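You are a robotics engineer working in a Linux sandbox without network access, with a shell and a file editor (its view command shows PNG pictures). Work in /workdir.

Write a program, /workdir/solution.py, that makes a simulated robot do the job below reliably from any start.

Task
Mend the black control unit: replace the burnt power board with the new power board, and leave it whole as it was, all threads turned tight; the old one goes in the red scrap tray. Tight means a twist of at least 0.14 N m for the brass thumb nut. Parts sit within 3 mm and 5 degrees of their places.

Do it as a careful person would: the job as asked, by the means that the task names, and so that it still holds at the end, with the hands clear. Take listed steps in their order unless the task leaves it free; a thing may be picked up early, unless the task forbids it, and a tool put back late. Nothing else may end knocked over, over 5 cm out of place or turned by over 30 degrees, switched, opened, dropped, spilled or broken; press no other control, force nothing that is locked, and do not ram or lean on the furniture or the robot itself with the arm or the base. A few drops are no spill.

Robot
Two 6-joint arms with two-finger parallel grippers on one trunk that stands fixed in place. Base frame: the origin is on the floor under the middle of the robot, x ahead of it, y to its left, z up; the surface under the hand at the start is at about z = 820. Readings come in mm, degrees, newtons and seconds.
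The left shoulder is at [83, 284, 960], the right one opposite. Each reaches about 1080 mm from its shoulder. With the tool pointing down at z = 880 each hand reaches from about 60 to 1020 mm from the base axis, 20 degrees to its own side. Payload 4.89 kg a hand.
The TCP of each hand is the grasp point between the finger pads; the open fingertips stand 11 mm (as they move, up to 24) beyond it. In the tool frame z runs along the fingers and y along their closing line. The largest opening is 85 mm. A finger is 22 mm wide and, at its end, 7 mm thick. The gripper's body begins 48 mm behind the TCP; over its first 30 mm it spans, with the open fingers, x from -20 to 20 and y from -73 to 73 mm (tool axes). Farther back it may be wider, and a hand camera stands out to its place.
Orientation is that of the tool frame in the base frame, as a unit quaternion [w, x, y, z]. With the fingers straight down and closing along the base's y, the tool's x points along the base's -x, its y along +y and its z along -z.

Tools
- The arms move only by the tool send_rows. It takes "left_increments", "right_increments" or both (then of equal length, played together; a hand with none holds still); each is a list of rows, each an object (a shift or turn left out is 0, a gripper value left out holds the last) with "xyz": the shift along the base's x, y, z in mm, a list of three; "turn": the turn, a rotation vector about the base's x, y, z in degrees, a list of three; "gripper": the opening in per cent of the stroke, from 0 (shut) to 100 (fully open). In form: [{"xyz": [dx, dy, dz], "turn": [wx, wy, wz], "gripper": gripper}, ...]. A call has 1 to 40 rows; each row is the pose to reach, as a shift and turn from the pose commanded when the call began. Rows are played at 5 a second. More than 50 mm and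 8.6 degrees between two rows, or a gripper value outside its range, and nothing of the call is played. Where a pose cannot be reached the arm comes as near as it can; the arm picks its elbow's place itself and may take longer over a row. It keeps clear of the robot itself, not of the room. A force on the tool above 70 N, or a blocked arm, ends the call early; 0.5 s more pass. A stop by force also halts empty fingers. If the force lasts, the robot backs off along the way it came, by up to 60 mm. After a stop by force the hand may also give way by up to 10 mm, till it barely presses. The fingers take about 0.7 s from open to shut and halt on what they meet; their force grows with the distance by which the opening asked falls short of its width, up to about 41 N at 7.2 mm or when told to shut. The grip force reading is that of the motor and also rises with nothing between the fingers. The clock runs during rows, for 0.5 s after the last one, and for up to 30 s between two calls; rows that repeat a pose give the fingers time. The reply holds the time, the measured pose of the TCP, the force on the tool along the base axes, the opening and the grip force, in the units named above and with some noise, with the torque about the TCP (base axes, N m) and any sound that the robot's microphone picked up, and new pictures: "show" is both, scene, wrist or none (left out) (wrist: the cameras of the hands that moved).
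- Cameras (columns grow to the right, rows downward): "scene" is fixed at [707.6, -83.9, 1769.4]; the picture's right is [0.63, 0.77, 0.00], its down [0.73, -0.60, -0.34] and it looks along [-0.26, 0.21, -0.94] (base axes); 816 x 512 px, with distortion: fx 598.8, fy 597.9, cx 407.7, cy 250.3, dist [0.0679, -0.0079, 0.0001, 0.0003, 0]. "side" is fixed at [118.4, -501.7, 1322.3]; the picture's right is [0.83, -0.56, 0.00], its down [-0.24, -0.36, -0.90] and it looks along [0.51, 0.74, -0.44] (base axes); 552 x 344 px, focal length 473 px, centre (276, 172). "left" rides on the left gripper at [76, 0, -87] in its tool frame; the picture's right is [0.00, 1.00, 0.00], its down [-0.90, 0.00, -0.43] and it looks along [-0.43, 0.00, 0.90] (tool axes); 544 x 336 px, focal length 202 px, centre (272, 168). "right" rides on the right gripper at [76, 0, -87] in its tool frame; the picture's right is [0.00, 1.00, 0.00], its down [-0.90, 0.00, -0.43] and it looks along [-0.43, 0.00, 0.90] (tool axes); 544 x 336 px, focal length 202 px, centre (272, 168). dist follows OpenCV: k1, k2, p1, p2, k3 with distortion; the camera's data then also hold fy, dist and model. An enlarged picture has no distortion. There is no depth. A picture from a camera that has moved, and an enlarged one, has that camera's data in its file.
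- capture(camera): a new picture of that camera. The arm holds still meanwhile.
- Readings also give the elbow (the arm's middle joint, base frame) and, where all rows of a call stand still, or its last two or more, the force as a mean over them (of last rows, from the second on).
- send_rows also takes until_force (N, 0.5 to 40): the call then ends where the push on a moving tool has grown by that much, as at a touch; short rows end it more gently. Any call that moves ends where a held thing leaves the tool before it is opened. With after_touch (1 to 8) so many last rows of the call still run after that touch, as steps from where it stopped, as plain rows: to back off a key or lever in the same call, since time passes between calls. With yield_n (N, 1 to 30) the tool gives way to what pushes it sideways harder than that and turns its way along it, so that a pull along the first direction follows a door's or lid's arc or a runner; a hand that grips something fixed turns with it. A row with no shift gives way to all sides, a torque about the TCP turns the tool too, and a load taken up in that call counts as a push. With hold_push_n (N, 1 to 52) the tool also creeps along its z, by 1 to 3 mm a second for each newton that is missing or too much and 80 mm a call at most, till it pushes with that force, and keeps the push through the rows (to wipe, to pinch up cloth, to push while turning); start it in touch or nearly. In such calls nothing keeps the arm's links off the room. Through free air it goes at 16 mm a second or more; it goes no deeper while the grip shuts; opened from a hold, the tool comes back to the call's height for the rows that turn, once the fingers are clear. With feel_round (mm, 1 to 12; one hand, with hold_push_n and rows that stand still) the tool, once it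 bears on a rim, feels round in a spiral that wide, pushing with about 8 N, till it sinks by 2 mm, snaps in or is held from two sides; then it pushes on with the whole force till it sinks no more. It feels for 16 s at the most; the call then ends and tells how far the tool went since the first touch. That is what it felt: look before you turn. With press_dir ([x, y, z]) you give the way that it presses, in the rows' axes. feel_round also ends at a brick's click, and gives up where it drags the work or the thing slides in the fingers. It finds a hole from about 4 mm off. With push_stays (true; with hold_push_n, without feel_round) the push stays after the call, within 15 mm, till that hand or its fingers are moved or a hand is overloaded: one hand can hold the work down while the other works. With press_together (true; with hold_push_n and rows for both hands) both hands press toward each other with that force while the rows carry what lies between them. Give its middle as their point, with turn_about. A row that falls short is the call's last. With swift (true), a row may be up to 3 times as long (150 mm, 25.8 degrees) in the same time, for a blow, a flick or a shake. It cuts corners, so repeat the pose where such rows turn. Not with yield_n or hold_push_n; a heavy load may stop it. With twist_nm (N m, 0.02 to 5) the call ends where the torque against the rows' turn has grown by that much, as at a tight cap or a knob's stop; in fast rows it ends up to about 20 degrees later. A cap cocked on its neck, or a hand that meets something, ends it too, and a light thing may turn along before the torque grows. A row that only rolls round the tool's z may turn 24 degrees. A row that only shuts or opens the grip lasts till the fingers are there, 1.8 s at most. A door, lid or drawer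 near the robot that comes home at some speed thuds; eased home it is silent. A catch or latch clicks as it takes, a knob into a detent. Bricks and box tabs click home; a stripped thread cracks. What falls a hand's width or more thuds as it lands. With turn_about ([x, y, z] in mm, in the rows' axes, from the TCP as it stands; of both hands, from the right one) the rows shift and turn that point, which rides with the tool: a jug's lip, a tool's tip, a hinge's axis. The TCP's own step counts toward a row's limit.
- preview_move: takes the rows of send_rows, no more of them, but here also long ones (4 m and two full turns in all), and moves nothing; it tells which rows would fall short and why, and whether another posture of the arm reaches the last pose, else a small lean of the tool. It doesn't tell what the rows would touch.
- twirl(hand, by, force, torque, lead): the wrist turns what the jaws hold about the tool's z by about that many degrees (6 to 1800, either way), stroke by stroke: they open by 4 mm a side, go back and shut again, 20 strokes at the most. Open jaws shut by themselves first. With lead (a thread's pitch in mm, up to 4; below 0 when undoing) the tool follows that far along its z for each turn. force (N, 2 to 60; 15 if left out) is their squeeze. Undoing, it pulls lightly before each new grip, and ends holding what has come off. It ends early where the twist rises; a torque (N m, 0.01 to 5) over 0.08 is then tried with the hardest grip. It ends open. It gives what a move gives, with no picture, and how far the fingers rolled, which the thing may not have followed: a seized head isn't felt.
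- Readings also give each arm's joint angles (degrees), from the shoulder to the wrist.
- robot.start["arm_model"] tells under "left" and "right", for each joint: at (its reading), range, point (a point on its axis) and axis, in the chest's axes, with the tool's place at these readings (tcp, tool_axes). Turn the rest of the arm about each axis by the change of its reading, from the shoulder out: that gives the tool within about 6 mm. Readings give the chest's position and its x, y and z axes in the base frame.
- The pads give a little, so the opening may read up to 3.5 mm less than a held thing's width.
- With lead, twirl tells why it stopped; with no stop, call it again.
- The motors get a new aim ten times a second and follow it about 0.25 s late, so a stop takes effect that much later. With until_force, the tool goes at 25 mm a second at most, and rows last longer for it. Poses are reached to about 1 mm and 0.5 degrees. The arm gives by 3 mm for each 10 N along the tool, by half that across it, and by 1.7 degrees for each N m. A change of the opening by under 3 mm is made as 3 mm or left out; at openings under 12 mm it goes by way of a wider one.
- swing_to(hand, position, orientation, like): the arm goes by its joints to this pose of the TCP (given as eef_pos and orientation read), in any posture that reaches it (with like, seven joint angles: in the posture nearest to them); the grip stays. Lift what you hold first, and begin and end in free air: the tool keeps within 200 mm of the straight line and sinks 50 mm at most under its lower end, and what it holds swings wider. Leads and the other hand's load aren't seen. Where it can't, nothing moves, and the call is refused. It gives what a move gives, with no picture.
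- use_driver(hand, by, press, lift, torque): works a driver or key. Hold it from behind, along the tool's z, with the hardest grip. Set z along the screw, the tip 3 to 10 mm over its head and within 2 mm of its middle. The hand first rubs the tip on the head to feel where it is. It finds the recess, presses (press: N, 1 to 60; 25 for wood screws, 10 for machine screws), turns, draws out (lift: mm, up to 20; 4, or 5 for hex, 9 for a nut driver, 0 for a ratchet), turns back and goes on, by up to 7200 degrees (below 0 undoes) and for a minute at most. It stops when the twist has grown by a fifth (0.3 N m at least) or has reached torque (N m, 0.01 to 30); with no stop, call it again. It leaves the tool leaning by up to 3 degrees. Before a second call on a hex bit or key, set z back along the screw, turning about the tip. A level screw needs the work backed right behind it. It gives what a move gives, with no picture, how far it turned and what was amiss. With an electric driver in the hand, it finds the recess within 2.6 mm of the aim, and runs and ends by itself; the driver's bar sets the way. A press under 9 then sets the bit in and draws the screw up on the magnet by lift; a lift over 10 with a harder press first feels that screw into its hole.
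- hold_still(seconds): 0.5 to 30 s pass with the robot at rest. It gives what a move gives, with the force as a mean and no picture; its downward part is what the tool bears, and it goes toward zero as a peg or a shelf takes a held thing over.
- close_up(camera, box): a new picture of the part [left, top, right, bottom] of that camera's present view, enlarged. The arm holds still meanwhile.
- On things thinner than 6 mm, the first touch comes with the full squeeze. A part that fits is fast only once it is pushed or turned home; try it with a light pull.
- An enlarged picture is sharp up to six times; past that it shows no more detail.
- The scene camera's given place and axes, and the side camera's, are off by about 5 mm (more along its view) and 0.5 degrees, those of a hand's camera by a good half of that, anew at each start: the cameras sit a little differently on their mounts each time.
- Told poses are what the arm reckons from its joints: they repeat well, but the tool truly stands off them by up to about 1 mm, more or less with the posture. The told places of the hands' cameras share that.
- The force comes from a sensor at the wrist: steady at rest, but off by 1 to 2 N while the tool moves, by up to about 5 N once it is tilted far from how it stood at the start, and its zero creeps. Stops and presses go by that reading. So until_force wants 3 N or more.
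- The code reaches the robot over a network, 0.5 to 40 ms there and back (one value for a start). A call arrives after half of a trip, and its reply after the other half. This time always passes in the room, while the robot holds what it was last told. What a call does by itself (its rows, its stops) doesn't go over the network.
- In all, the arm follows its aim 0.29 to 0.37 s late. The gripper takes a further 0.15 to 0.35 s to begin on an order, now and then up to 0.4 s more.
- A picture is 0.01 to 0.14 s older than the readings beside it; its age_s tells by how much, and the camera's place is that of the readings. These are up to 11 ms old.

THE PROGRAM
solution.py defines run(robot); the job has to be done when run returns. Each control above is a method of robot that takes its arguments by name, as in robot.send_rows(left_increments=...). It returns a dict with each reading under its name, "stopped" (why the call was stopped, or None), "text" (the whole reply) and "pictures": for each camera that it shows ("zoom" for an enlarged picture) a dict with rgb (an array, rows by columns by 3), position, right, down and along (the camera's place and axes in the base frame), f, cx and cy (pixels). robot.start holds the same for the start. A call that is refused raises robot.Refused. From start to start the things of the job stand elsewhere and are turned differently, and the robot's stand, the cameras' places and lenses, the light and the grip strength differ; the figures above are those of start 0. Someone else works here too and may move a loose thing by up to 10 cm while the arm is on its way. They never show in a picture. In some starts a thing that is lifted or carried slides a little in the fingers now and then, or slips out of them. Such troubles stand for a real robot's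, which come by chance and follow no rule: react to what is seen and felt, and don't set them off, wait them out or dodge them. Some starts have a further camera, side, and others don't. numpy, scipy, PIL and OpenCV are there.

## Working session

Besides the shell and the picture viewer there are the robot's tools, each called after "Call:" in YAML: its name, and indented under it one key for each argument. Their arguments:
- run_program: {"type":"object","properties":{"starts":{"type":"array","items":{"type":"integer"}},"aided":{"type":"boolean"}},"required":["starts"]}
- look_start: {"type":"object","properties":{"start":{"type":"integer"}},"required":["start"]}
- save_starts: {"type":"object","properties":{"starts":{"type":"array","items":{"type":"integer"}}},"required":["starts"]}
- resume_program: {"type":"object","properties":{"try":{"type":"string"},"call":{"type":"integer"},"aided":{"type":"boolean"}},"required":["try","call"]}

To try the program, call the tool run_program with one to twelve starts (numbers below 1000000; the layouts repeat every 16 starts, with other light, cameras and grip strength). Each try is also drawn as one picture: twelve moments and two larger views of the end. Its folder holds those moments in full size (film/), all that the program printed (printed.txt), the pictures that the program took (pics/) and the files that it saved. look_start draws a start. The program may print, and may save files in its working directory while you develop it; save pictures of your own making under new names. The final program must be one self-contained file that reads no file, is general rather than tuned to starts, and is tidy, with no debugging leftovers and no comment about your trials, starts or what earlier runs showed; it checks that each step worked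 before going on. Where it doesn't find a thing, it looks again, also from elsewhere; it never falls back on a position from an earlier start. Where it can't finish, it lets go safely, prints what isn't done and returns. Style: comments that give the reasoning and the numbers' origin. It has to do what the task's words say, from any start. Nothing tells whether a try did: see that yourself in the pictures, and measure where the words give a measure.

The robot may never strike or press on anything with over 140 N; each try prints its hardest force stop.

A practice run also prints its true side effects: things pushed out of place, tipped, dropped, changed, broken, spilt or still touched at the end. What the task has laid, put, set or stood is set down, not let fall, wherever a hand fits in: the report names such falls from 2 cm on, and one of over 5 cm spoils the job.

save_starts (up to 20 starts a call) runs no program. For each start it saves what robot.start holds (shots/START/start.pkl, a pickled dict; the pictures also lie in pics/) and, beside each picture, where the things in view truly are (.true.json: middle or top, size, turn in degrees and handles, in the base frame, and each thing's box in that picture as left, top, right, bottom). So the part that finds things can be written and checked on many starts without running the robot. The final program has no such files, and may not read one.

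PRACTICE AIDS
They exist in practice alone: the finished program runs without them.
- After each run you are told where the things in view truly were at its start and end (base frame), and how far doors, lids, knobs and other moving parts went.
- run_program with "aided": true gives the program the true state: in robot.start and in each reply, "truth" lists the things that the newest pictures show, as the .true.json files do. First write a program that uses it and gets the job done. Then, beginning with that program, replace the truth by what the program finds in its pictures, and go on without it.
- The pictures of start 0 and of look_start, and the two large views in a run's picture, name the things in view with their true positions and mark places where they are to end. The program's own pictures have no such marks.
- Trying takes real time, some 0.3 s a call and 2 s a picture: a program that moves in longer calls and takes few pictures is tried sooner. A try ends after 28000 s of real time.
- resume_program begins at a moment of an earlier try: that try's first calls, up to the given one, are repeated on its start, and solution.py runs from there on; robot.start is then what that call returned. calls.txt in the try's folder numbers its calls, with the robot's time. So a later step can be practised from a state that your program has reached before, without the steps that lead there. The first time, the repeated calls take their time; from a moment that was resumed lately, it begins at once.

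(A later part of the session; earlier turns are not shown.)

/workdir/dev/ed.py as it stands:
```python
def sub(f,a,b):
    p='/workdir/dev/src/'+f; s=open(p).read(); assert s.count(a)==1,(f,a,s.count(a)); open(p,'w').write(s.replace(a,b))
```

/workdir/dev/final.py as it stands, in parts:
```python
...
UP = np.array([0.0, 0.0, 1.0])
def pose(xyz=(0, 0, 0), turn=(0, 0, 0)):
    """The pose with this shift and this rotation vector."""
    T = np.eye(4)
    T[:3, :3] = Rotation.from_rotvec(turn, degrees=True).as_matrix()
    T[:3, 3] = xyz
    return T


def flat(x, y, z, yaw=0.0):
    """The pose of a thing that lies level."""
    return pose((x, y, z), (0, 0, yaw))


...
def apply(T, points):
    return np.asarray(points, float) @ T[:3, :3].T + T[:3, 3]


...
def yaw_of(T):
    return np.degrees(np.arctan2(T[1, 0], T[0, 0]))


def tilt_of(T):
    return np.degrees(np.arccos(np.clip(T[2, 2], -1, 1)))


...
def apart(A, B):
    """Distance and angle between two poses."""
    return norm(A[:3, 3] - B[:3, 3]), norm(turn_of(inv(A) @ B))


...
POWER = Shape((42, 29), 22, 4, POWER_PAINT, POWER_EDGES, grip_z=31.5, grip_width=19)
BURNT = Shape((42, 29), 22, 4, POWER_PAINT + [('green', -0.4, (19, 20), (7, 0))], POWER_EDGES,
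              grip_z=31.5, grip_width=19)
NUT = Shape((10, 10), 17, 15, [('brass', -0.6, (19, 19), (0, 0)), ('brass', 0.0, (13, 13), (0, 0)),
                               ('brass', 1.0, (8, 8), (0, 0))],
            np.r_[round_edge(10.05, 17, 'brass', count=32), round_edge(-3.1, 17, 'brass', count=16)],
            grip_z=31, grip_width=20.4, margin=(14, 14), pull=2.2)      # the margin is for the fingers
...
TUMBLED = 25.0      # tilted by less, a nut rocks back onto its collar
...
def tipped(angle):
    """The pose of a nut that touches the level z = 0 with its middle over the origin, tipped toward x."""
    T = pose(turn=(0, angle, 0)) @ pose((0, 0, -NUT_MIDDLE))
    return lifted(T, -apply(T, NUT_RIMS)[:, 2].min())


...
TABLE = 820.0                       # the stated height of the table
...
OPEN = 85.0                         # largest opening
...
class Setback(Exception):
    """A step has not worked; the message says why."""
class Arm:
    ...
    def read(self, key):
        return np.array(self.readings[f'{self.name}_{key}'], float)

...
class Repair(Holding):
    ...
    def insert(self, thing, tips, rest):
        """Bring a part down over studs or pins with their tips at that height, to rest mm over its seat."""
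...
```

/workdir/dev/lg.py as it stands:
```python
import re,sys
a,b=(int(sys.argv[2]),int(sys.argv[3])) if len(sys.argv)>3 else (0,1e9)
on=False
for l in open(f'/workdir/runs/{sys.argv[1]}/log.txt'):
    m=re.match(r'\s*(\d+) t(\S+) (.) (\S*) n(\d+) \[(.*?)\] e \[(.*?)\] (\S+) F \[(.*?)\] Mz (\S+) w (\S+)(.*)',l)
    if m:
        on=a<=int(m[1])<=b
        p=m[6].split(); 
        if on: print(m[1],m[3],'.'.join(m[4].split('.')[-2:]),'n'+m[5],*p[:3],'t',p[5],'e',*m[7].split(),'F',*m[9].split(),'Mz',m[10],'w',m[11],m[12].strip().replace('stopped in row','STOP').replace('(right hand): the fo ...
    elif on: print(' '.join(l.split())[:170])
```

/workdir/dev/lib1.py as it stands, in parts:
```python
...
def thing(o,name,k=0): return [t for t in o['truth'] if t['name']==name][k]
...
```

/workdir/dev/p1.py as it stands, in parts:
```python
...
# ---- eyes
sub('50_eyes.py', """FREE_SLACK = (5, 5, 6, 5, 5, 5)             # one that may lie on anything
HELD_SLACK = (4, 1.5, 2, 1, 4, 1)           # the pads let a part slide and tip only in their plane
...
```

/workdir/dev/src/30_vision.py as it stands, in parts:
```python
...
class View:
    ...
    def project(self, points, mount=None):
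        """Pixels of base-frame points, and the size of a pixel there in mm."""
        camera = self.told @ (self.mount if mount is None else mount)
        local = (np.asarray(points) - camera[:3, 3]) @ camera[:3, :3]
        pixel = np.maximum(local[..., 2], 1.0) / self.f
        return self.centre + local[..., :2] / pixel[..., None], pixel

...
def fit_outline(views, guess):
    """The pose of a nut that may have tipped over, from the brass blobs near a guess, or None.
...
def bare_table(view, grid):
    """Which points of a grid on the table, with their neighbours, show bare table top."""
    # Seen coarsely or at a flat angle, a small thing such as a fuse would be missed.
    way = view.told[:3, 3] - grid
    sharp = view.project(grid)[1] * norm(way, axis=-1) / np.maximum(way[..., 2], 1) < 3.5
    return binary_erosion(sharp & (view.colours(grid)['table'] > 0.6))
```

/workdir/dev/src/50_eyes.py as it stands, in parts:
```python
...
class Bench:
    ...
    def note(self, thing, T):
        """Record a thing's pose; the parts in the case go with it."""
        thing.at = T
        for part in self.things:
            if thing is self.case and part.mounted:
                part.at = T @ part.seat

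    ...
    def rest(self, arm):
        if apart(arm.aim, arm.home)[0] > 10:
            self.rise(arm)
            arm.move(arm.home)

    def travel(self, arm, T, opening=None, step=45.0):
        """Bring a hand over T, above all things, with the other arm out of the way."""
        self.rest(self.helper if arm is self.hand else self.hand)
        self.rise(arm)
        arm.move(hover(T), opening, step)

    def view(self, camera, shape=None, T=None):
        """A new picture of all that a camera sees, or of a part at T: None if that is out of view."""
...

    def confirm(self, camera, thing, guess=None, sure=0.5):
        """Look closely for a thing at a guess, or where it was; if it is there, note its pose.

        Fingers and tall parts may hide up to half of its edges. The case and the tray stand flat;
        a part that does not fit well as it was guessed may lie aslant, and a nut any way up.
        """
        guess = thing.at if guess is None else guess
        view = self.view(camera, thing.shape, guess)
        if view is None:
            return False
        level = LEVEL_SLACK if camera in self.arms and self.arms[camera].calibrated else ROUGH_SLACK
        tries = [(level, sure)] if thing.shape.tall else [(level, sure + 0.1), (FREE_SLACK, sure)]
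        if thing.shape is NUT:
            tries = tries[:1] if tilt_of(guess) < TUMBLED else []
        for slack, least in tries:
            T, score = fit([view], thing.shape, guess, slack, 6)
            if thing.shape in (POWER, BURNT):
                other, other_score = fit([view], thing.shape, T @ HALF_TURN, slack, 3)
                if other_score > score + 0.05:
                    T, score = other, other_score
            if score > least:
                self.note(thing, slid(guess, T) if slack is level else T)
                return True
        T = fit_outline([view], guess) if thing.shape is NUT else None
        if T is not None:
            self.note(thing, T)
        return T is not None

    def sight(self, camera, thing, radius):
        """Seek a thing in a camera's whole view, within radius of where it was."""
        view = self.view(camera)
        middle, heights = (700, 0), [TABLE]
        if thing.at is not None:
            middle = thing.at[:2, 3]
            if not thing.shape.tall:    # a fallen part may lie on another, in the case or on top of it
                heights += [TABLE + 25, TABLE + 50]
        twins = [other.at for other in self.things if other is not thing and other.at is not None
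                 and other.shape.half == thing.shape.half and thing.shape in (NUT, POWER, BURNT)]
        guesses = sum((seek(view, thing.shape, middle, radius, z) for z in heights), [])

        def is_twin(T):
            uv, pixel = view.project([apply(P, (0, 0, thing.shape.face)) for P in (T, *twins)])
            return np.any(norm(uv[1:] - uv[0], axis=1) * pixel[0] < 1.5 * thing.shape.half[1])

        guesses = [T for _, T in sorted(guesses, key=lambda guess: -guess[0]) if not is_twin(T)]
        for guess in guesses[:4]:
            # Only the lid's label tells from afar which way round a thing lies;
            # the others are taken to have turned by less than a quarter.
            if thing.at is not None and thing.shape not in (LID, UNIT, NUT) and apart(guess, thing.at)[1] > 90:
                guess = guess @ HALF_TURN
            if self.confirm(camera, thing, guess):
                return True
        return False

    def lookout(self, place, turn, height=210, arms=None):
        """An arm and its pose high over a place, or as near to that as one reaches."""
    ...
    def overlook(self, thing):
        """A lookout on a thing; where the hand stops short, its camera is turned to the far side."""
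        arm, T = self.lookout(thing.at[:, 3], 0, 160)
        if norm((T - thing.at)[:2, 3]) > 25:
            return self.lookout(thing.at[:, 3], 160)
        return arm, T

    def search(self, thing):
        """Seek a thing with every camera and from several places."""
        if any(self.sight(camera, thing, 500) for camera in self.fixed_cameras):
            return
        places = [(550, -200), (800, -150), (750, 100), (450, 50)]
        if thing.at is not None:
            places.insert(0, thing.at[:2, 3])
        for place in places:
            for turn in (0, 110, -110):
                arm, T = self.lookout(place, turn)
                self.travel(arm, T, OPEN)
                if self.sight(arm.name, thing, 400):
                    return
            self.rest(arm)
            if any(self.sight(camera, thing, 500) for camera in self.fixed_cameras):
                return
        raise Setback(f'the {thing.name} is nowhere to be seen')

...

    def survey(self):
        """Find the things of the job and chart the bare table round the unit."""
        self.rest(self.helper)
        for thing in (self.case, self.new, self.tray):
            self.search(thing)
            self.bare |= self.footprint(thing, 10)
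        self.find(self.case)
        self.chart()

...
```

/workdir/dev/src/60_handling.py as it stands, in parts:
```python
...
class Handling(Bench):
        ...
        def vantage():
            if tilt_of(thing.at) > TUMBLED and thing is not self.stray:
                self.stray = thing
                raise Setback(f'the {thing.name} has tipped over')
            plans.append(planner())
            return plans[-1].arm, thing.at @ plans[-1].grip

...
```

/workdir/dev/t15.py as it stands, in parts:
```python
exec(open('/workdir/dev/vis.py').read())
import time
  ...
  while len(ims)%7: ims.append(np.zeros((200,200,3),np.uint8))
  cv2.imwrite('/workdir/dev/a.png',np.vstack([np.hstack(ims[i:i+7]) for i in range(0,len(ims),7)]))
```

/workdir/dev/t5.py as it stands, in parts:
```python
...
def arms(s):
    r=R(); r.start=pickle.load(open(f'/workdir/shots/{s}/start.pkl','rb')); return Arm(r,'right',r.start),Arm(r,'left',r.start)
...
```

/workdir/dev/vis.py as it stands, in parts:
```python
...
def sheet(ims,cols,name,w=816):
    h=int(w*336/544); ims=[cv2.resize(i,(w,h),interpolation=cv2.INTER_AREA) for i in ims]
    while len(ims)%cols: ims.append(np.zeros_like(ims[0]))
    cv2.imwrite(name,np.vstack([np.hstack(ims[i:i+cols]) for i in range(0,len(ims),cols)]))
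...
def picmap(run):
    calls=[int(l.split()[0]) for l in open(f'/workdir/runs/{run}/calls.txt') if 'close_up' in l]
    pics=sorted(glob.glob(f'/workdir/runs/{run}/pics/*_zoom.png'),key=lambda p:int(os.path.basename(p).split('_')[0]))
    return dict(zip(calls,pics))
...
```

```bash
cd /workdir; for s in 53 63 50; do echo == $s; grep -E "DROP|AFTER|SETBACK|righting  *[rl]|  locate|  lower" runs/025_start$s/log.txt | grep -v "fit " | tr -s ' ' | cut -c1-150 | head -48; done
```

```text
== 53
 lower first thumb nut 1.3
DROP 96 [495.71 -28.19 932. ] TRUTH [([539.0, -30.0, 828.0], 180)]
SETBACK 97 the first thumb nut is not in the fingers
 locate first thumb nut [538.89 -29.86 836.3 180. 180. 0. ] sits False
 righting right from 180 to 180 lean 0 [ 637. -213. 836.3]
 righting right from 115 to 115 lean 0 [ 643.42 -206.58 835.81]
 righting right from 27 to 27 lean 0 [ 640.97 -210.71 822.84]
 lower first thumb nut -0.2
 locate first thumb nut [ 638.27 -212.73 836.3 180. 180. 0. ] sits False
 righting right from 180 to 180 lean 0 [ 637. -213. 836.3]
 lower first thumb nut -0.2
 locate first thumb nut [ 637.29 -213.64 837.61 -150. 180. 0. ] sits False
 righting right from 180 to 115 lean 25 [ 629.15 -217.53 835.86]
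 lower first thumb nut 1.7
 locate first thumb nut [ 625.92 -223.08 830.65 -147.15 128.52 0. ] sits False
 righting right from 91 to 26 lean 25 [ 633.89 -216.11 822.73]
 lower first thumb nut 1.0
 locate first thumb nut [ 633.5 -216.85 820. 42.36 0. 0. ] sits False
AFTER 260 [ 633.5 -216.85 820. 42.36 0. 0. ] TRUTH [([633.0, -217.0, 828.0], 0)]
DROP 275 [701.63 -20.76 932. ] TRUTH [([673.0, -127.0, 828.0], 180)]
SETBACK 276 the first thumb nut is not in the fingers
 locate first thumb nut [ 673.14 -126.66 836.3 180. 180. 0. ] sits False
 righting right from 180 to 115 lean 25 [ 644.85 -208.47 835.86]
 lower first thumb nut 0.5
 locate first thumb nut [ 649.94 -203.46 830.44 32.24 -128.11 0. ] sits False
 righting right from 91 to 26 lean 25 [ 640.76 -210.83 822.69]
 lower first thumb nut -0.1
 locate first thumb nut [ 642.11 -211.37 820. -152.34 0. 0. ] sits False
AFTER 363 [ 642.11 -211.37 820. -152.34 0. 0. ] TRUTH [([642.0, -211.0, 828.0], 0)]
DROP 378 [672.85 3.2 932. ] TRUTH [([822.0, -51.0, 830.0], 90)]
SETBACK 379 the first thumb nut is not in the fingers
 locate first thumb nut [ 825.72 -43.81 830.55 68.3 -128.48 0. ] sits False
 righting right from 91 to 26 lean 25 [ 640.81 -210.8 822.73]
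 lower first thumb nut 0.8
 locate first thumb nut [ 641.8 -210.74 820. -146.58 0. 0. ] sits False
AFTER 434 [ 641.8 -210.74 820. -146.58 0. 0. ] TRUTH [([641.0, -211.0, 828.0], 0)]
DROP 449 [677.89 -71.6 932. ] TRUTH [([654.0, -57.0, 830.0], 90)]
SETBACK 450 the first thumb nut is not in the fingers
 locate first thumb nut [657.98 -49.11 831.01 67.16 129.14 0. ] sits False
 righting right from 92 to 92 lean 0 [ 644.07 -205.93 830.38]
 lower first thumb nut 0.7
 locate first thumb nut [ 644.76 -206.07 831.17 43.58 129.75 0. ] sits False
 righting right from 92 to 27 lean 25 [ 640.96 -210.71 822.84]
 lower first thumb nut 0.8
 locate first thumb nut [ 641.47 -211.06 820. -149.71 0. 0. ] sits False
AFTER 535 [ 641.47 -211.06 820. -149.71 0. 0. ] TRUTH [([641.0, -211.0, 828.0], 0)]
DROP 550 [ 631.33 -197.09 932. ] TRUTH [([616.0, -155.0, 828.0], 180)]
SETBACK 551 the first thumb nut is not in the fingers
== 63
 lower first thumb nut 1.0
DROP 96 [ 817.02 -148.94 932. ] TRUTH [([883.0, -106.0, 828.0], 0)]
SETBACK 97 the first thumb nut is not in the fingers
 locate first thumb nut [ 882.79 -106.82 820. 0. 0. 0. ] sits False
AFTER 115 [ 882.79 -106.82 820. 0. 0. 0. ] TRUTH [([883.0, -106.0, 828.0], 0)]
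DROP 130 [ 789.23 -121.27 932. ] TRUTH [([770.0, -108.0, 828.0], 180)]
SETBACK 131 the first thumb nut is not in the fingers
 locate first thumb nut [ 769.24 -108.2 836.3 180. 180. 0. ] sits False
 righting right from 180 to 180 lean 0 [802. -3. 836.3]
 lower first thumb nut -0.1
 locate first thumb nut [801.69 -3.48 837.28 120. 180. 0. ] sits False
 righting right from 180 to 115 lean 25 [797.47 4.85 835.86]
 lower first thumb nut 1.1
 locate first thumb nut [ 797.14 11.3 830.37 122.99 -127.77 -0. ] sits False
 righting right from 90 to 25 lean 25 [799.85 0.72 822.66]
 lower first thumb nut 0.5
 locate first thumb nut [799.61 2. 820. 7.45 0. 0. ] sits False
AFTER 252 [799.61 2. 820. 7.45 0. 0. ] TRUTH [([800.0, 2.0, 828.0], 0)]
DROP 267 [ 686.36 -181.85 932. ] TRUTH [([710.0, -141.0, 830.0], 90)]
SETBACK 268 the first thumb nut is not in the fingers
 locate first thumb nut [ 702.4 -136.95 830.05 148.2 -128.2 0. ] sits False
 righting right from 91 to 91 lean 0 [797. 5.66 830.14]
 lower first thumb nut -0.0
 locate first thumb nut [796.53 5.4 830.41 119.46 127.32 0. ] sits False
 righting right from 90 to 25 lean 25 [799.88 0.66 822.62]
 lower first thumb nut 0.5
 locate first thumb nut [799.58 0.56 820. -54.14 0. 0. ] sits False
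AFTER 355 [799.58 0.56 820. -54.14 0. 0. ] TRUTH [([800.0, 1.0, 828.0], 0)]
DROP 370 [ 643.55 -142.6 932. ] TRUTH [([593.0, -101.0, 828.0], 180)]
SETBACK 371 the first thumb nut is not in the fingers
 locate first thumb nut [ 592.68 -101.81 836.3 180. 180. 0. ] sits False
 righting right from 180 to 180 lean 0 [802. -3. 836.3]
 lower first thumb nut -0.2
 locate first thumb nut [800.66 -3.39 837.53 120. 180. 0. ] sits False
 righting right from 180 to 115 lean 25 [797.47 4.85 835.86]
 lower first thumb nut 1.2
 locate first thumb nut [ 792.55 7.84 830.07 123.72 -127.88 0. ] sits False
 righting right from 91 to 26 lean 25 [799.84 0.73 822.67]
 lower first thumb nut 0.2
 locate first thumb nut [799.67 1.74 820. 10.5 0. 0. ] sits False
AFTER 496 [799.67 1.74 820. 10.5 0. 0. ] TRUTH [([800.0, 2.0, 828.0], 0)]
DROP 511 [ 785.73 -101.51 932. ] TRUTH [([816.0, -70.0, 828.0], 0)]
SETBACK 512 the first thumb nut is not in the fingers
 locate first thumb nut [815.33 -70.48 820. -19.61 0. 0. ] sits False
AFTER 527 [815.33 -70.48 820. -19.61 0. 0. ] TRUTH [([816.0, -70.0, 828.0], 0)]
DROP 542 [626.31 -59.36 932. ] TRUTH [([600.0, -20.0, 828.0], 180)]
SETBACK 543 the first thumb nut is not in the fingers
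 locate first thumb nut [599.43 -21.02 836.3 180. 180. 0. ] sits False
== 50
 lower first thumb nut 1.0
DROP 100 [582.21 12.06 932. ] TRUTH [([571.0, 34.0, 828.0], 180)]
SETBACK 101 the first thumb nut is not in the fingers
 locate first thumb nut [571.02 34.44 836.3 180. 180. 0. ] sits False
 righting right from 180 to 180 lean 0 [667. 33. 836.3]
 lower first thumb nut 0.2
 locate first thumb nut [ 667.96 33.94 836.53 105. -180. 0. ] sits False
 righting right from 180 to 115 lean 25 [664.65 41.75 835.86]
 lower first thumb nut -1.0
 locate first thumb nut [664.02 48.16 830.4 104.02 128.21 0. ] sits False
 righting right from 91 to 26 lean 25 [665.87 37.21 822.7 ]
 lower first thumb nut -0.4
 locate first thumb nut [666.18 38.29 820. -80.68 0. 0. ] sits False
AFTER 242 [666.18 38.29 820. -80.68 0. 0. ] TRUTH [([666.0, 38.0, 828.0], 0)]
DROP 257 [483.96 -51.54 932. ] TRUTH []
SETBACK 258 the first thumb nut is not in the fingers
 locate first thumb nut [496.47 -49.25 868.39 0.08 0. 0. ] sits False
 lower first thumb nut 1.2
AFTER 296 [666.21 33.93 820. 15. 0. 0. ] TRUTH [([666.0, 34.0, 828.0], 0)]
DROP 311 [623. 46.25 932. ] TRUTH [([709.0, 51.0, 830.0], 90)]
SETBACK 312 the first thumb nut is not in the fingers
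 locate first thumb nut [ 704.93 59.03 830.31 120.11 -127.85 0. ] sits False
 righting right from 91 to 26 lean 25 [665.89 37.16 822.67]
SETBACK 334 something was in the way of the fingers at the first thumb nut
 locate first thumb nut [ 710.83 -0.49 830.88 118.24 -127.3 0. ] sits False
 righting right from 90 to 25 lean 25 [665.91 37.08 822.62]
 lower first thumb nut 0.5
 locate first thumb nut [666.79 37.32 820. -75.42 0. 0. ] sits False
AFTER 389 [666.79 37.32 820. -75.42 0. 0. ] TRUTH [([667.0, 36.0, 828.0], 0)]
DROP 404 [447.44 10.01 932. ] TRUTH [([470.0, 45.0, 830.0], 55)]
SETBACK 405 the first thumb nut is not in the fingers
 locate first thumb nut [ 474.63 50.67 825.75 -128.83 -0. 55.38] sits False
 righting right from 55 to 55 lean 0 [674.95 35.13 825.42]
 lower first thumb nut 0.3
 locate first thumb nut [ 674.5 35.24 825.65 -164.39 -0. 54.92] sits False
 righting right from 55 to 0 lean 21 [667. 33. 820.]
 lower first thumb nut 0.7
 locate first thumb nut [667.64 32.78 820. -69.33 0. 0. ] sits False
AFTER 490 [667.64 32.78 820. -69.33 0. 0. ] TRUTH [([667.0, 32.0, 828.0], 0)]
DROP 505 [425.6 -21.58 932. ] TRUTH [([-855.0, -1020.0, 10.0], 54)]
SETBACK 506 the first thumb nut is not in the fingers
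 locate first thumb nut [508.75 -85.34 868.49 -1.63 0. 0. ] sits False
SETBACK 608 the first thumb nut does not come free
AFTER 611 [508.25 -85.78 868.49 -1.63 0. 0. ] TRUTH [([-855.0, -1020.0, 10.0], 54)]
SETBACK 621 the first thumb nut does not come free
SETBACK 632 the first thumb nut does not come free
SETBACK 643 the first thumb nut does not come free
SETBACK 654 the first thumb nut does not come free
```

```bash
cd /workdir; python dev/lg.py 025_start53 551 600 | cut -c1-140 | head -40; cat > dev/t18.py <<'E'
exec(open('/workdir/dev/vis.py').read())
run=sys.argv[1]; a,b=int(sys.argv[2]),int(sys.argv[3]); ims=[]
for c,p in picmap(run).items():
    if a<=c<=b: im=cv2.imread(p); cv2.putText(im,str(c),(5,25),0,.8,(0,0,255),2); ims.append(im)
sheet(ims[:12],4,'/workdir/dev/a.png',w=380)
E
python dev/t18.py 025_start53 551 580
```

```text
552 r travel.move n13 630.5 -187.4 969.6 t -120. e -0.4 0.4 -0.4 F 0. 0.2 0.4 Mz -0.03 w 84.9 
fit 553 locate.find.confirm NUT q 0.00 [ 630.9 -187.78 820. -60.3 0. 0. ] d [ 0. 0. 0. -0. 0. 0.]
554 r travel.move n2 616.5 -154.6 969.7 t -119.9 e -0.4 0.2 -0.3 F 0.3 -0.6 0. Mz -0.03 w 84.9 
fit 555 locate.find.confirm NUT q 0.40 [ 617.19 -153.35 819.99 -60.31 -0. -0. ] d [-1.07 0.99 -0.01 -0. -0. -0. ]
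seek 556 820.0 [(0.73, array([484.36, -89.27, 0. ])), (0.61, array([ 616.36, -161.27, 0. ])), (0.57, array([500.86, -89.27, 0. ]))]
seek 556 845.0 [(0.8, array([499.36, -89.27, 0. ])), (0.54, array([515.86, -89.27, 0. ])), (0.51, array([ 619.36, -152.27, 0. ]))]
seek 556 870.0 [(0.77, array([520.36, -87.77, 0. ])), (0.43, array([ 622.36, -144.77, 0. ])), (0.32, array([536.86, -89.27, 0. ]))]
fit 557 find.sight.confirm NUT q 0.06 [ 616.73 -161.23 820. 0. 0. -0. ] d [ 0.38 0.04 0. 0. 0. -0. ]
fit 558 find.sight.confirm NUT q 0.08 [ 619.4 -154.77 845. -0. 0. 0. ] d [ 0.04 -2.5 0. -0. 0. 0. ]
fit 559 find.sight.confirm NUT q 0.01 [ 622.27 -147.28 870. -0. 0. -0. ] d [-0.09 -2.5 -0. -0. 0. -0. ]
seek 560 820.0 [(0.95, array([519.36, -87.27, 0. ])), (0.61, array([544.86, 220.23, 0. ])), (0.38, array([538.86, 205.23, 0. ]))]
seek 560 845.0 [(0.95, array([519.36, -87.27, 0. ])), (0.59, array([543.36, 211.23, 0. ])), (0.34, array([537.36, 196.23, 0. ]))]
seek 560 870.0 [(0.95, array([519.36, -87.27, 0. ])), (0.58, array([543.36, 203.73, 0. ])), (0.34, array([537.36, 188.73, 0. ]))]
fit 561 search.sight.confirm NUT q 0.04 [542.62 219.77 819.8 -0. -0. -0.01] d [-2.24 -0.45 -0.2 -0. -0. -0.01]
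fit 562 search.sight.confirm NUT q 0.06 [541.34 209.9 844.93 0. 0.02 -0.01] d [-2.01 -1.33 -0.07 0. 0.02 -0.01]
fit 563 search.sight.confirm NUT q 0.03 [543.35 203.33 869.92 -0. 0. -0. ] d [-0.01 -0.4 -0.08 -0. 0. -0. ]
fit 564 search.sight.confirm NUT q 0.05 [541.26 204.92 820.43 -0. 0.01 0.01] d [ 2.41 -0.31 0.43 -0. 0.01 0.01]
seek 565 820.0 [(0.83, array([ 438.36, -150.27, 0. ])), (0.76, array([639.36, 239.73, 0. ])), (0.74, array([ 505.86, -652.77, 0. ]))]
seek 565 845.0 [(0.85, array([ 475.86, -121.77, 0. ])), (0.78, array([664.86, 245.73, 0. ])), (0.75, array([ 594.36, -654.27, 0. ]))]
seek 565 870.0 [(0.87, array([511.86, -96.27, 0. ])), (0.78, array([690.36, 250.23, 0. ])), (0.76, array([ 382.86, -370.77, 0. ]))]
fit 566 search.sight.confirm NUT q 0.03 [665.21 247.55 844.51 0. -0. 0. ] d [ 0.35 1.83 -0.49 0. -0. 0. ]
fit 567 search.sight.confirm NUT q 0.08 [691.63 252.54 868.81 0. -0.01 0. ] d [ 1.27 2.31 -1.19 0. -0.01 0. ]
fit 568 search.sight.confirm NUT q 0.05 [639.94 241.51 819.45 -0. 0. 0.01] d [ 0.58 1.78 -0.55 -0. 0. 0.01]
fit 569 search.sight.confirm NUT q 0.15 [ 381.5 -372.25 873.28 0. 0. 0.01] d [-1.35 -1.48 3.28 0. 0. 0.01]
570 r travel.move n7 617.1 -155.1 1029.6 t 0.3 e 0.2 -0.3 -0.4 F 0. 0. 0. Mz -0.04 w 84.9 
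seek 571 820.0 [(0.9, array([515.86, -72.77, 0. ])), (0.81, array([557.86, 194.23, 0. ])), (0.77, array([ 614.86, -152.27, 0. ]))]
seek 571 845.0 [(0.94, array([1010.86, -81.77, 0. ])), (0.93, array([518.86, -81.77, 0. ])), (0.84, array([556.36, 161.23, 0. ]))]
seek 571 870.0 [(0.94, array([521.86, -90.77, 0. ])), (0.94, array([964.36, -90.77, 0. ])), (0.87, array([556.36, 125.23, 0. ]))]
fit 572 search.sight.confirm NUT q 0.11 [1009.91 -82.54 845. 0. -0. 0. ] d [-0.95 -0.77 -0. 0. -0. 0. ]
fit 573 search.sight.confirm NUT q 0.12 [961.39 -90.7 869.99 -0. -0. -0. ] d [-2.97 0.07 -0.01 -0. -0. -0. ]
fit 574 search.sight.confirm NUT q 0.01 [556.22 123.77 870. -0. 0. -0. ] d [-0.13 -1.46 -0. -0. 0. -0. ]
fit 575 search.sight.confirm NUT q 0.01 [557.64 161.98 845. 0. 0. 0. ] d [1.29 0.75 0. 0. 0. 0. ]
576 r travel.move n7 616.8 -154.8 1029.6 t 110.3 e -0.1 -0. -0.4 F 0.1 0.6 -0.1 Mz -0.04 w 84.9 
seek 577 820.0 [(1.0, array([ 617.86, -156.77, 0. ])), (0.69, array([310.36, 149.23, 0. ])), (0.66, array([442.36, 188.23, 0. ]))]
seek 577 845.0 [(0.98, array([ 620.86, -161.27, 0. ])), (0.67, array([341.86, 116.23, 0. ])), (0.65, array([422.86, 221.23, 0. ]))]
seek 577 870.0 [(0.93, array([ 623.86, -167.27, 0. ])), (0.63, array([373.36, 83.23, 0. ])), (0.61, array([451.36, 156.73, 0. ]))]
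fit 578 search.sight.confirm NUT q 0.56 [ 616.85 -155.35 819.99 -0.01 0. -0. ] d [-1. 1.43 -0.01 -0.01 0. -0. ]
579 r travel.move n12 616.8 -155.3 969.5 t -119.9 e -0. 0.3 -0.5 F 0.1 1. 0.6 Mz 0.0 w 84.9 
fit 580 locate.find.confirm NUT q 0.19 [ 616.59 -155.23 820. 0. 0. 0. ] d [-0.24 0.38 -0. 0. 0. 0. ]
seek 581 820.0 [(0.72, array([484.33, -88.61, 0. ])), (0.6, array([ 616.33, -160.61, 0. ])), (0.59, array([500.83, -90.11, 0. ]))]
```

View /workdir/dev/a.png

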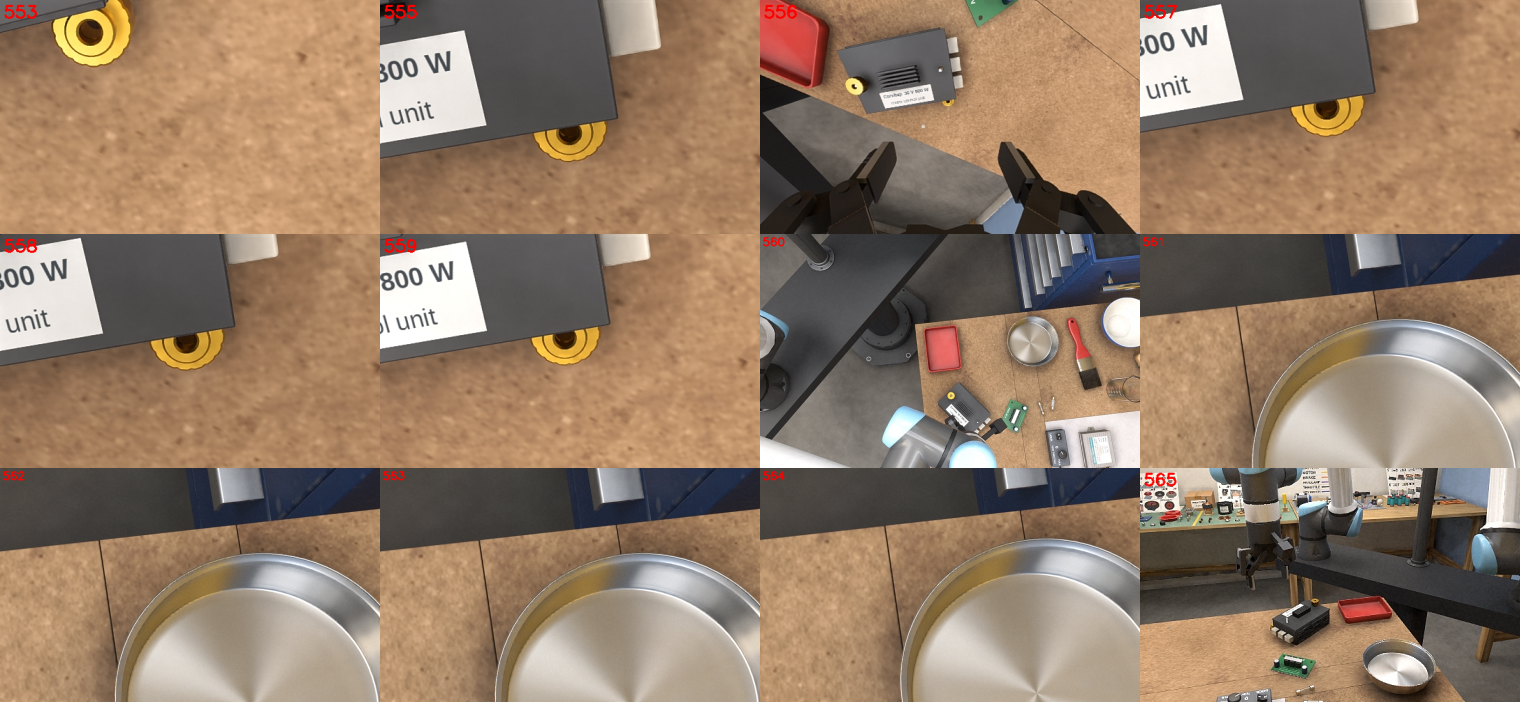

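```bash
cd /workdir/dev; python - <<'E'
from ed import sub
s=open('src/50_eyes.py').read()
a=s.index('    def search(self, thing):'); b=s.index('    def survey(self):')
s=s[:a]+'''    def circle(self, place, turns, height):
        """Bring a hand's camera to one side of a place after another; yields the camera."""
        for turn in turns:
            arm, T = self.lookout(place, turn, height)
            self.travel(arm, T, OPEN)
            yield arm.name

    def search(self, thing):
        """Seek a thing with every camera and from several places."""
        places = [(550, -200), (800, -150), (750, 100), (450, 50)]
        if thing.at is not None:
            places.insert(0, thing.at[:2, 3])
        for place in places:
            if (any(self.sight(camera, thing, 500) for camera in self.fixed_cameras)
                    or any(self.sight(camera, thing, 400) for camera in self.circle(place, (0, 110, -110), 210))):
                return
            for arm in self.arms.values():
                self.rest(arm)
        raise Setback(f'the {thing.name} is nowhere to be seen')

    def find(self, thing, vantage=None):
        """Make sure of a thing's pose from close by; vantage gives the arm and its pose for that.

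        Things may have been moved or have fallen, so this ends only when the thing is seen
        where the hand was sent for it, if need be from another side than the hidden one.
        """
        for _ in range(5):
            arm, T = vantage() if vantage else self.overlook(thing)
            self.travel(arm, T, OPEN)
            expected = thing.at
            seen = self.confirm(arm.name, thing) or self.sight(arm.name, thing, 130)
            if not seen and not any(self.confirm(camera, thing)
                                    for camera in self.circle(expected[:, 3], (-120, 0, 120), 150)):
                self.search(thing)
                continue
            distance, angle = apart(expected, thing.at)
            if thing.shape is NUT:      # its turn about its axis does not show, and its lean only roughly
                angle = tilt_of(inv(expected) @ thing.at) / 2
            if distance < 12 and angle < 12:
                if not seen:
                    self.travel(arm, T, OPEN)
                return
        raise Setback(f'the {thing.name} cannot be seen clearly')

    def locate(self, thing):
        """Find a part that has fallen. Its height follows from lines of sight from several sides."""
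        self.find(thing)
        across, ends, views = [], [], []
        for camera in self.circle(thing.at[:, 3], (0, 120, -120, -60, 60, 165), 150):
            if self.confirm(camera, thing):
                views.append(self.view(camera, thing.shape, thing.at))
                top = apply(thing.at, UP * thing.shape.face)
                way = top - views[-1].told[:3, 3]
                across.append(np.eye(3) - np.outer(way, way) / (way @ way))
                ends.append(across[-1] @ top)
                self.bare |= bare_table(self.view(camera), self.grid)
            if len(views) == 3:
                break
        T = pose(np.linalg.solve(sum(across), sum(ends)) - top) @ thing.at if len(views) > 1 else None
        if T is not None and thing.shape is NUT:
            T = fit_outline(views, T)
        if T is None:
            raise Setback(f'it is not clear how the {thing.name} lies')
        if thing.shape is NUT and tilt_of(T) < TUMBLED and T[2, 3] < TABLE - 2:
            T = flat(*T[:2, 3], TABLE) @ tipped(180)    # on its head, its body is 4 mm lower than upright
        elif tilt_of(T) * thing.shape.half[0] < np.degrees(1.2):    # so small a slant is within the fit's error
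            T = flat(*T[:2, 3], TABLE if T[2, 3] < TABLE + 3 else T[2, 3], yaw_of(T))
        self.note(thing, T)

'''+s[b:]
open('src/50_eyes.py','w').write(s)
sub('50_eyes.py','''        twins = [other.at for other in self.things if other is not thing and other.at is not None
                 and other.shape.half == thing.shape.half and thing.shape in (NUT, POWER, BURNT)]
''','')
sub('50_eyes.py','''
        def is_twin(T):
            uv, pixel = view.project([apply(P, (0, 0, thing.shape.face)) for P in (T, *twins)])
            return np.any(norm(uv[1:] - uv[0], axis=1) * pixel[0] < 1.5 * thing.shape.half[1])

        guesses = [T for _, T in sorted(guesses, key=lambda guess: -guess[0]) if not is_twin(T)]
''','''        guesses = [T for _, T in sorted(guesses, key=lambda guess: -guess[0]) if not self.is_twin(view, thing, T)]
''')
sub('50_eyes.py','''    def confirm(self''','''    def is_twin(self, view, thing, T):
        """Whether what a picture shows at T is the other nut, or the other power board."""
        for pair in (self.nuts, (self.new, self.burnt)):
            poses = [T] + [other.at for other in pair if other is not thing and other.at is not None]
            if thing in pair and len(poses) > 1:
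                uv, pixel = view.project([apply(P, UP * thing.shape.face) for P in poses])
                return norm(uv[1] - uv[0]) * pixel[0] < 1.5 * thing.shape.half[1]
        return False

    def confirm(self''')
sub('50_eyes.py','''        if T is not None:
            self.note(thing, T)
        return T is not None
''','''        if T is None or self.is_twin(view, thing, T):
            return False
        self.note(thing, T)
        return True
''')
E
grep -n "self.find(" src/*.py | grep "= self.find"; cd ..; sh dev/build.sh dev/x3.py; for f in runs/01[5-9]*/printed.txt runs/02[01]*/printed.txt; do grep -H "not in the fingers" $f; done | sed 's/.printed.txt:Trying again://' | uniq -c; ls -d runs/01[5-9]* runs/02[01]* | wc -l
```

```text
1856 solution.py
      1 runs/018_start16/printed.txt:Not done: the new power board is not in the fingers
      1 runs/021_start50 the lid is not in the fingers.
      1 runs/021_start50 the new power board is not in the fingers.
      1 runs/021_start51 the first thumb nut is not in the fingers.
      1 runs/021_start60 the first thumb nut is not in the fingers.
29
```

```bash
cd /workdir; python dev/lg.py 022_start63 216 330 | grep -E "locate burnt|draw|straddle|clasp|SETBACK|lower|fetch.find.confirm" | cut -c1-150 | head -40; python dev/t18.py 022_start63 217 227
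```

```text
SETBACK 216 the burnt power board is not in the fingers
locate burnt power board [697.51 -65.98 831.48 28.43 13.45 0.16] sits False
fit 226 fetch.find.confirm BURNT q 0.88 [697.67 -65.69 831.14 28.51 13.46 0.16] d [ 0.28 0.1 -0.38 0.07 0.01 0.02]
fit 226 fetch.find.confirm BURNT q 0.57 [ 697.7 -65.6 830.95 -151.44 -13.47 -0.16] d [-0.07 -0.02 -0.2 0.05 -0.01 -0.01]
227 r straddle.move n2 703.6 -75.7 931.9 t 10.6 e 0.3 0.1 -0.1 F 1.2 0.9 -0.7 Mz 0.02 w 30.7 
228 r straddle.feel n13 703.9 -75.7 879.3 t 10.7 e 0.6 0.1 -0.3 F 1. -0.2 -0.2 Mz 0.0 w 30.7 
229 r straddle.feel n8 701.9 -72.4 862. t 10.4 e 0.6 -0.2 -0.1 F 0.4 0.4 -0.1 Mz 0.0 w 30.7 
230 r clasp.set_fingers n2 701.5 -72.3 862.1 t 10.3 e 0.2 -0.1 -0. F 1.2 0.6 0.1 Mz 0.03 w 19.1 
fit 231 grasp.clasp.seeming_grip BURNT q 0.60 [697.53 -65.34 831.34 28.51 13.43 0.11] d [-0.2 0.16 -0.1 0.04 0.04 0.02]
232 r lift.draw n6 701.2 -72. 866.6 t 10.3 e -0.1 0.2 -1.5 F 1.2 0.5 -4.9 Mz 0.01 w 19.1 
233 r draw.move n2 701.7 -72.2 862.6 t 10.3 e 0.4 -0. 0.5 F 0.7 -0.2 0.8 Mz 0.05 w 19.1 
SETBACK 233 the burnt power board does not come free
fit 241 fetch.find.confirm BURNT q 0.06 [703.31 -73.08 824. 26.03 0. 0. ] d [ 5.37 0.64 0. -2.34 0. 0. ]
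fit 241 fetch.find.confirm BURNT q 0.05 [ 703.18 -72.86 823.97 -153.94 0. -0. ] d [ 0.02 -0.26 -0.03 0.03 0. -0. ]
fit 241 fetch.find.confirm BURNT q 0.05 [696.48 -76.14 833.26 27.27 0.14 -4.65] d [-2.09 1.19 9.26 -1.09 0.14 -4.65]
fit 241 fetch.find.confirm BURNT q 0.05 [ 694.77 -77.29 836.7 -151.92 0.27 3.8 ] d [ 1.76 0.23 3.6 0.8 0.34 -0.85]
fit 261 fetch.find.confirm BURNT q 0.89 [697.97 -65.37 830.69 28.45 14.11 0.12] d [ 0.08 0.12 0.38 -0.02 -0.01 -0.01]
fit 261 fetch.find.confirm BURNT q 0.57 [ 697.94 -65.39 830.84 -151.5 -14.11 -0.11] d [ 0.04 -0.03 0.14 0.05 0. -0. ]
262 r straddle.move n2 703.9 -75.5 931.9 t 10.8 e 0.1 0.4 -0.1 F 0.4 0.5 -0.3 Mz 0.0 w 30.7 
263 r straddle.feel n13 703.9 -75.6 878.4 t 10.8 e 0.1 0.3 0.1 F 0.9 0.9 -0.8 Mz 0.02 w 30.7 
264 r straddle.feel n8 702.5 -72.3 860.6 t 10.5 e 0.9 -0.3 -0.3 F 0.8 0.3 -0.5 Mz 0.01 w 30.7 
265 r clasp.set_fingers n2 702.5 -72.2 860.7 t 10.5 e 0.9 -0.2 -0.2 F 0.7 1. -0.3 Mz 0.02 w 18.8 
fit 266 grasp.clasp.seeming_grip BURNT q 0.60 [698.54 -65.94 831.47 28.42 13.97 0.01] d [ 0.06 0.15 1.44 0.02 -0.11 -0.07]
267 r lift.draw n6 702. -72.4 865.7 t 10.5 e 0.4 -0.4 -1.2 F 0.5 0. -4.7 Mz -0.02 w 18.8 
268 r draw.move n2 702.4 -72.3 861. t 10.5 e 0.8 -0.3 0.1 F 1.1 -0.1 0.7 Mz 0.04 w 18.8 
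SETBACK 268 the burnt power board does not come free
fit 276 fetch.find.confirm BURNT q 0.05 [697.9 -76.63 824. 32.01 -0. -0. ] d [-1.02 0.48 0. 3.64 -0. -0. ]
fit 276 fetch.find.confirm BURNT q 0.03 [ 697.77 -76.55 824.01 -147.72 0. 0. ] d [ 0.07 -0.13 0.01 0.27 -0. 0. ]
fit 276 fetch.find.confirm BURNT q 0.05 [698.75 -77.18 829.08 30.01 2.17 -4.24] d [-0.54 -0.41 5.08 1.64 2.17 -4.24]
fit 276 fetch.find.confirm BURNT q 0.02 [ 699.22 -75.3 829.26 -149.81 -4.13 4.69] d [-1.36 -1.39 0.03 0.2 -1.98 0.44]
fit 296 fetch.find.confirm BURNT q 0.90 [698.38 -65.51 831.02 28.43 14.6 0.06] d [ 0.4 0.44 0.43 -0.02 -0.01 -0. ]
fit 296 fetch.find.confirm BURNT q 0.57 [ 698.33 -65.55 831.22 -151.52 -14.59 -0.06] d [ 0.06 -0.04 0.19 0.05 0.01 -0.01]
297 r straddle.move n2 704.8 -76.1 931.7 t 10.6 e 0.5 0.3 -0.3 F 1.1 0.7 -0.7 Mz 0.03 w 31.3 
298 r straddle.feel n13 704.4 -76.4 878.2 t 10.6 e 0.1 -0. -0.3 F 0.7 0.9 -0.6 Mz 0.0 w 31.3 
299 r straddle.feel n8 702.3 -71.7 861. t 10.2 e 0.2 0.7 -0.1 F 1. 0.1 -0.7 Mz 0.0 w 31.3 
300 r clasp.set_fingers n2 701.8 -72.6 860.9 t 10.3 e -0.3 -0.2 -0.2 F 0.4 0.8 -0.2 Mz 0.0 w 19.1 
fit 301 grasp.clasp.seeming_grip BURNT q 0.59 [698.04 -65.56 831.88 28.41 14.51 0.08] d [-0.52 0.1 1.37 -0.02 -0.06 0.02]
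302 r lift.draw n6 702.5 -72.3 865.7 t 10.3 e 0.4 0.1 -1.4 F 1.2 0.2 -4.8 Mz 0.0 w 19.1 
303 r draw.move n2 702.7 -71.9 864.6 t 10.3 e 0.6 0.5 3.5 F -1.4 0.3 6.3 Mz 0.01 w 19.1 
304 r draw.move n2 702.7 -71.8 861.9 t 10.5 e 0.6 0.6 0.8 F -0.5 2.3 5.7 Mz -0.2 w 18.8 
```

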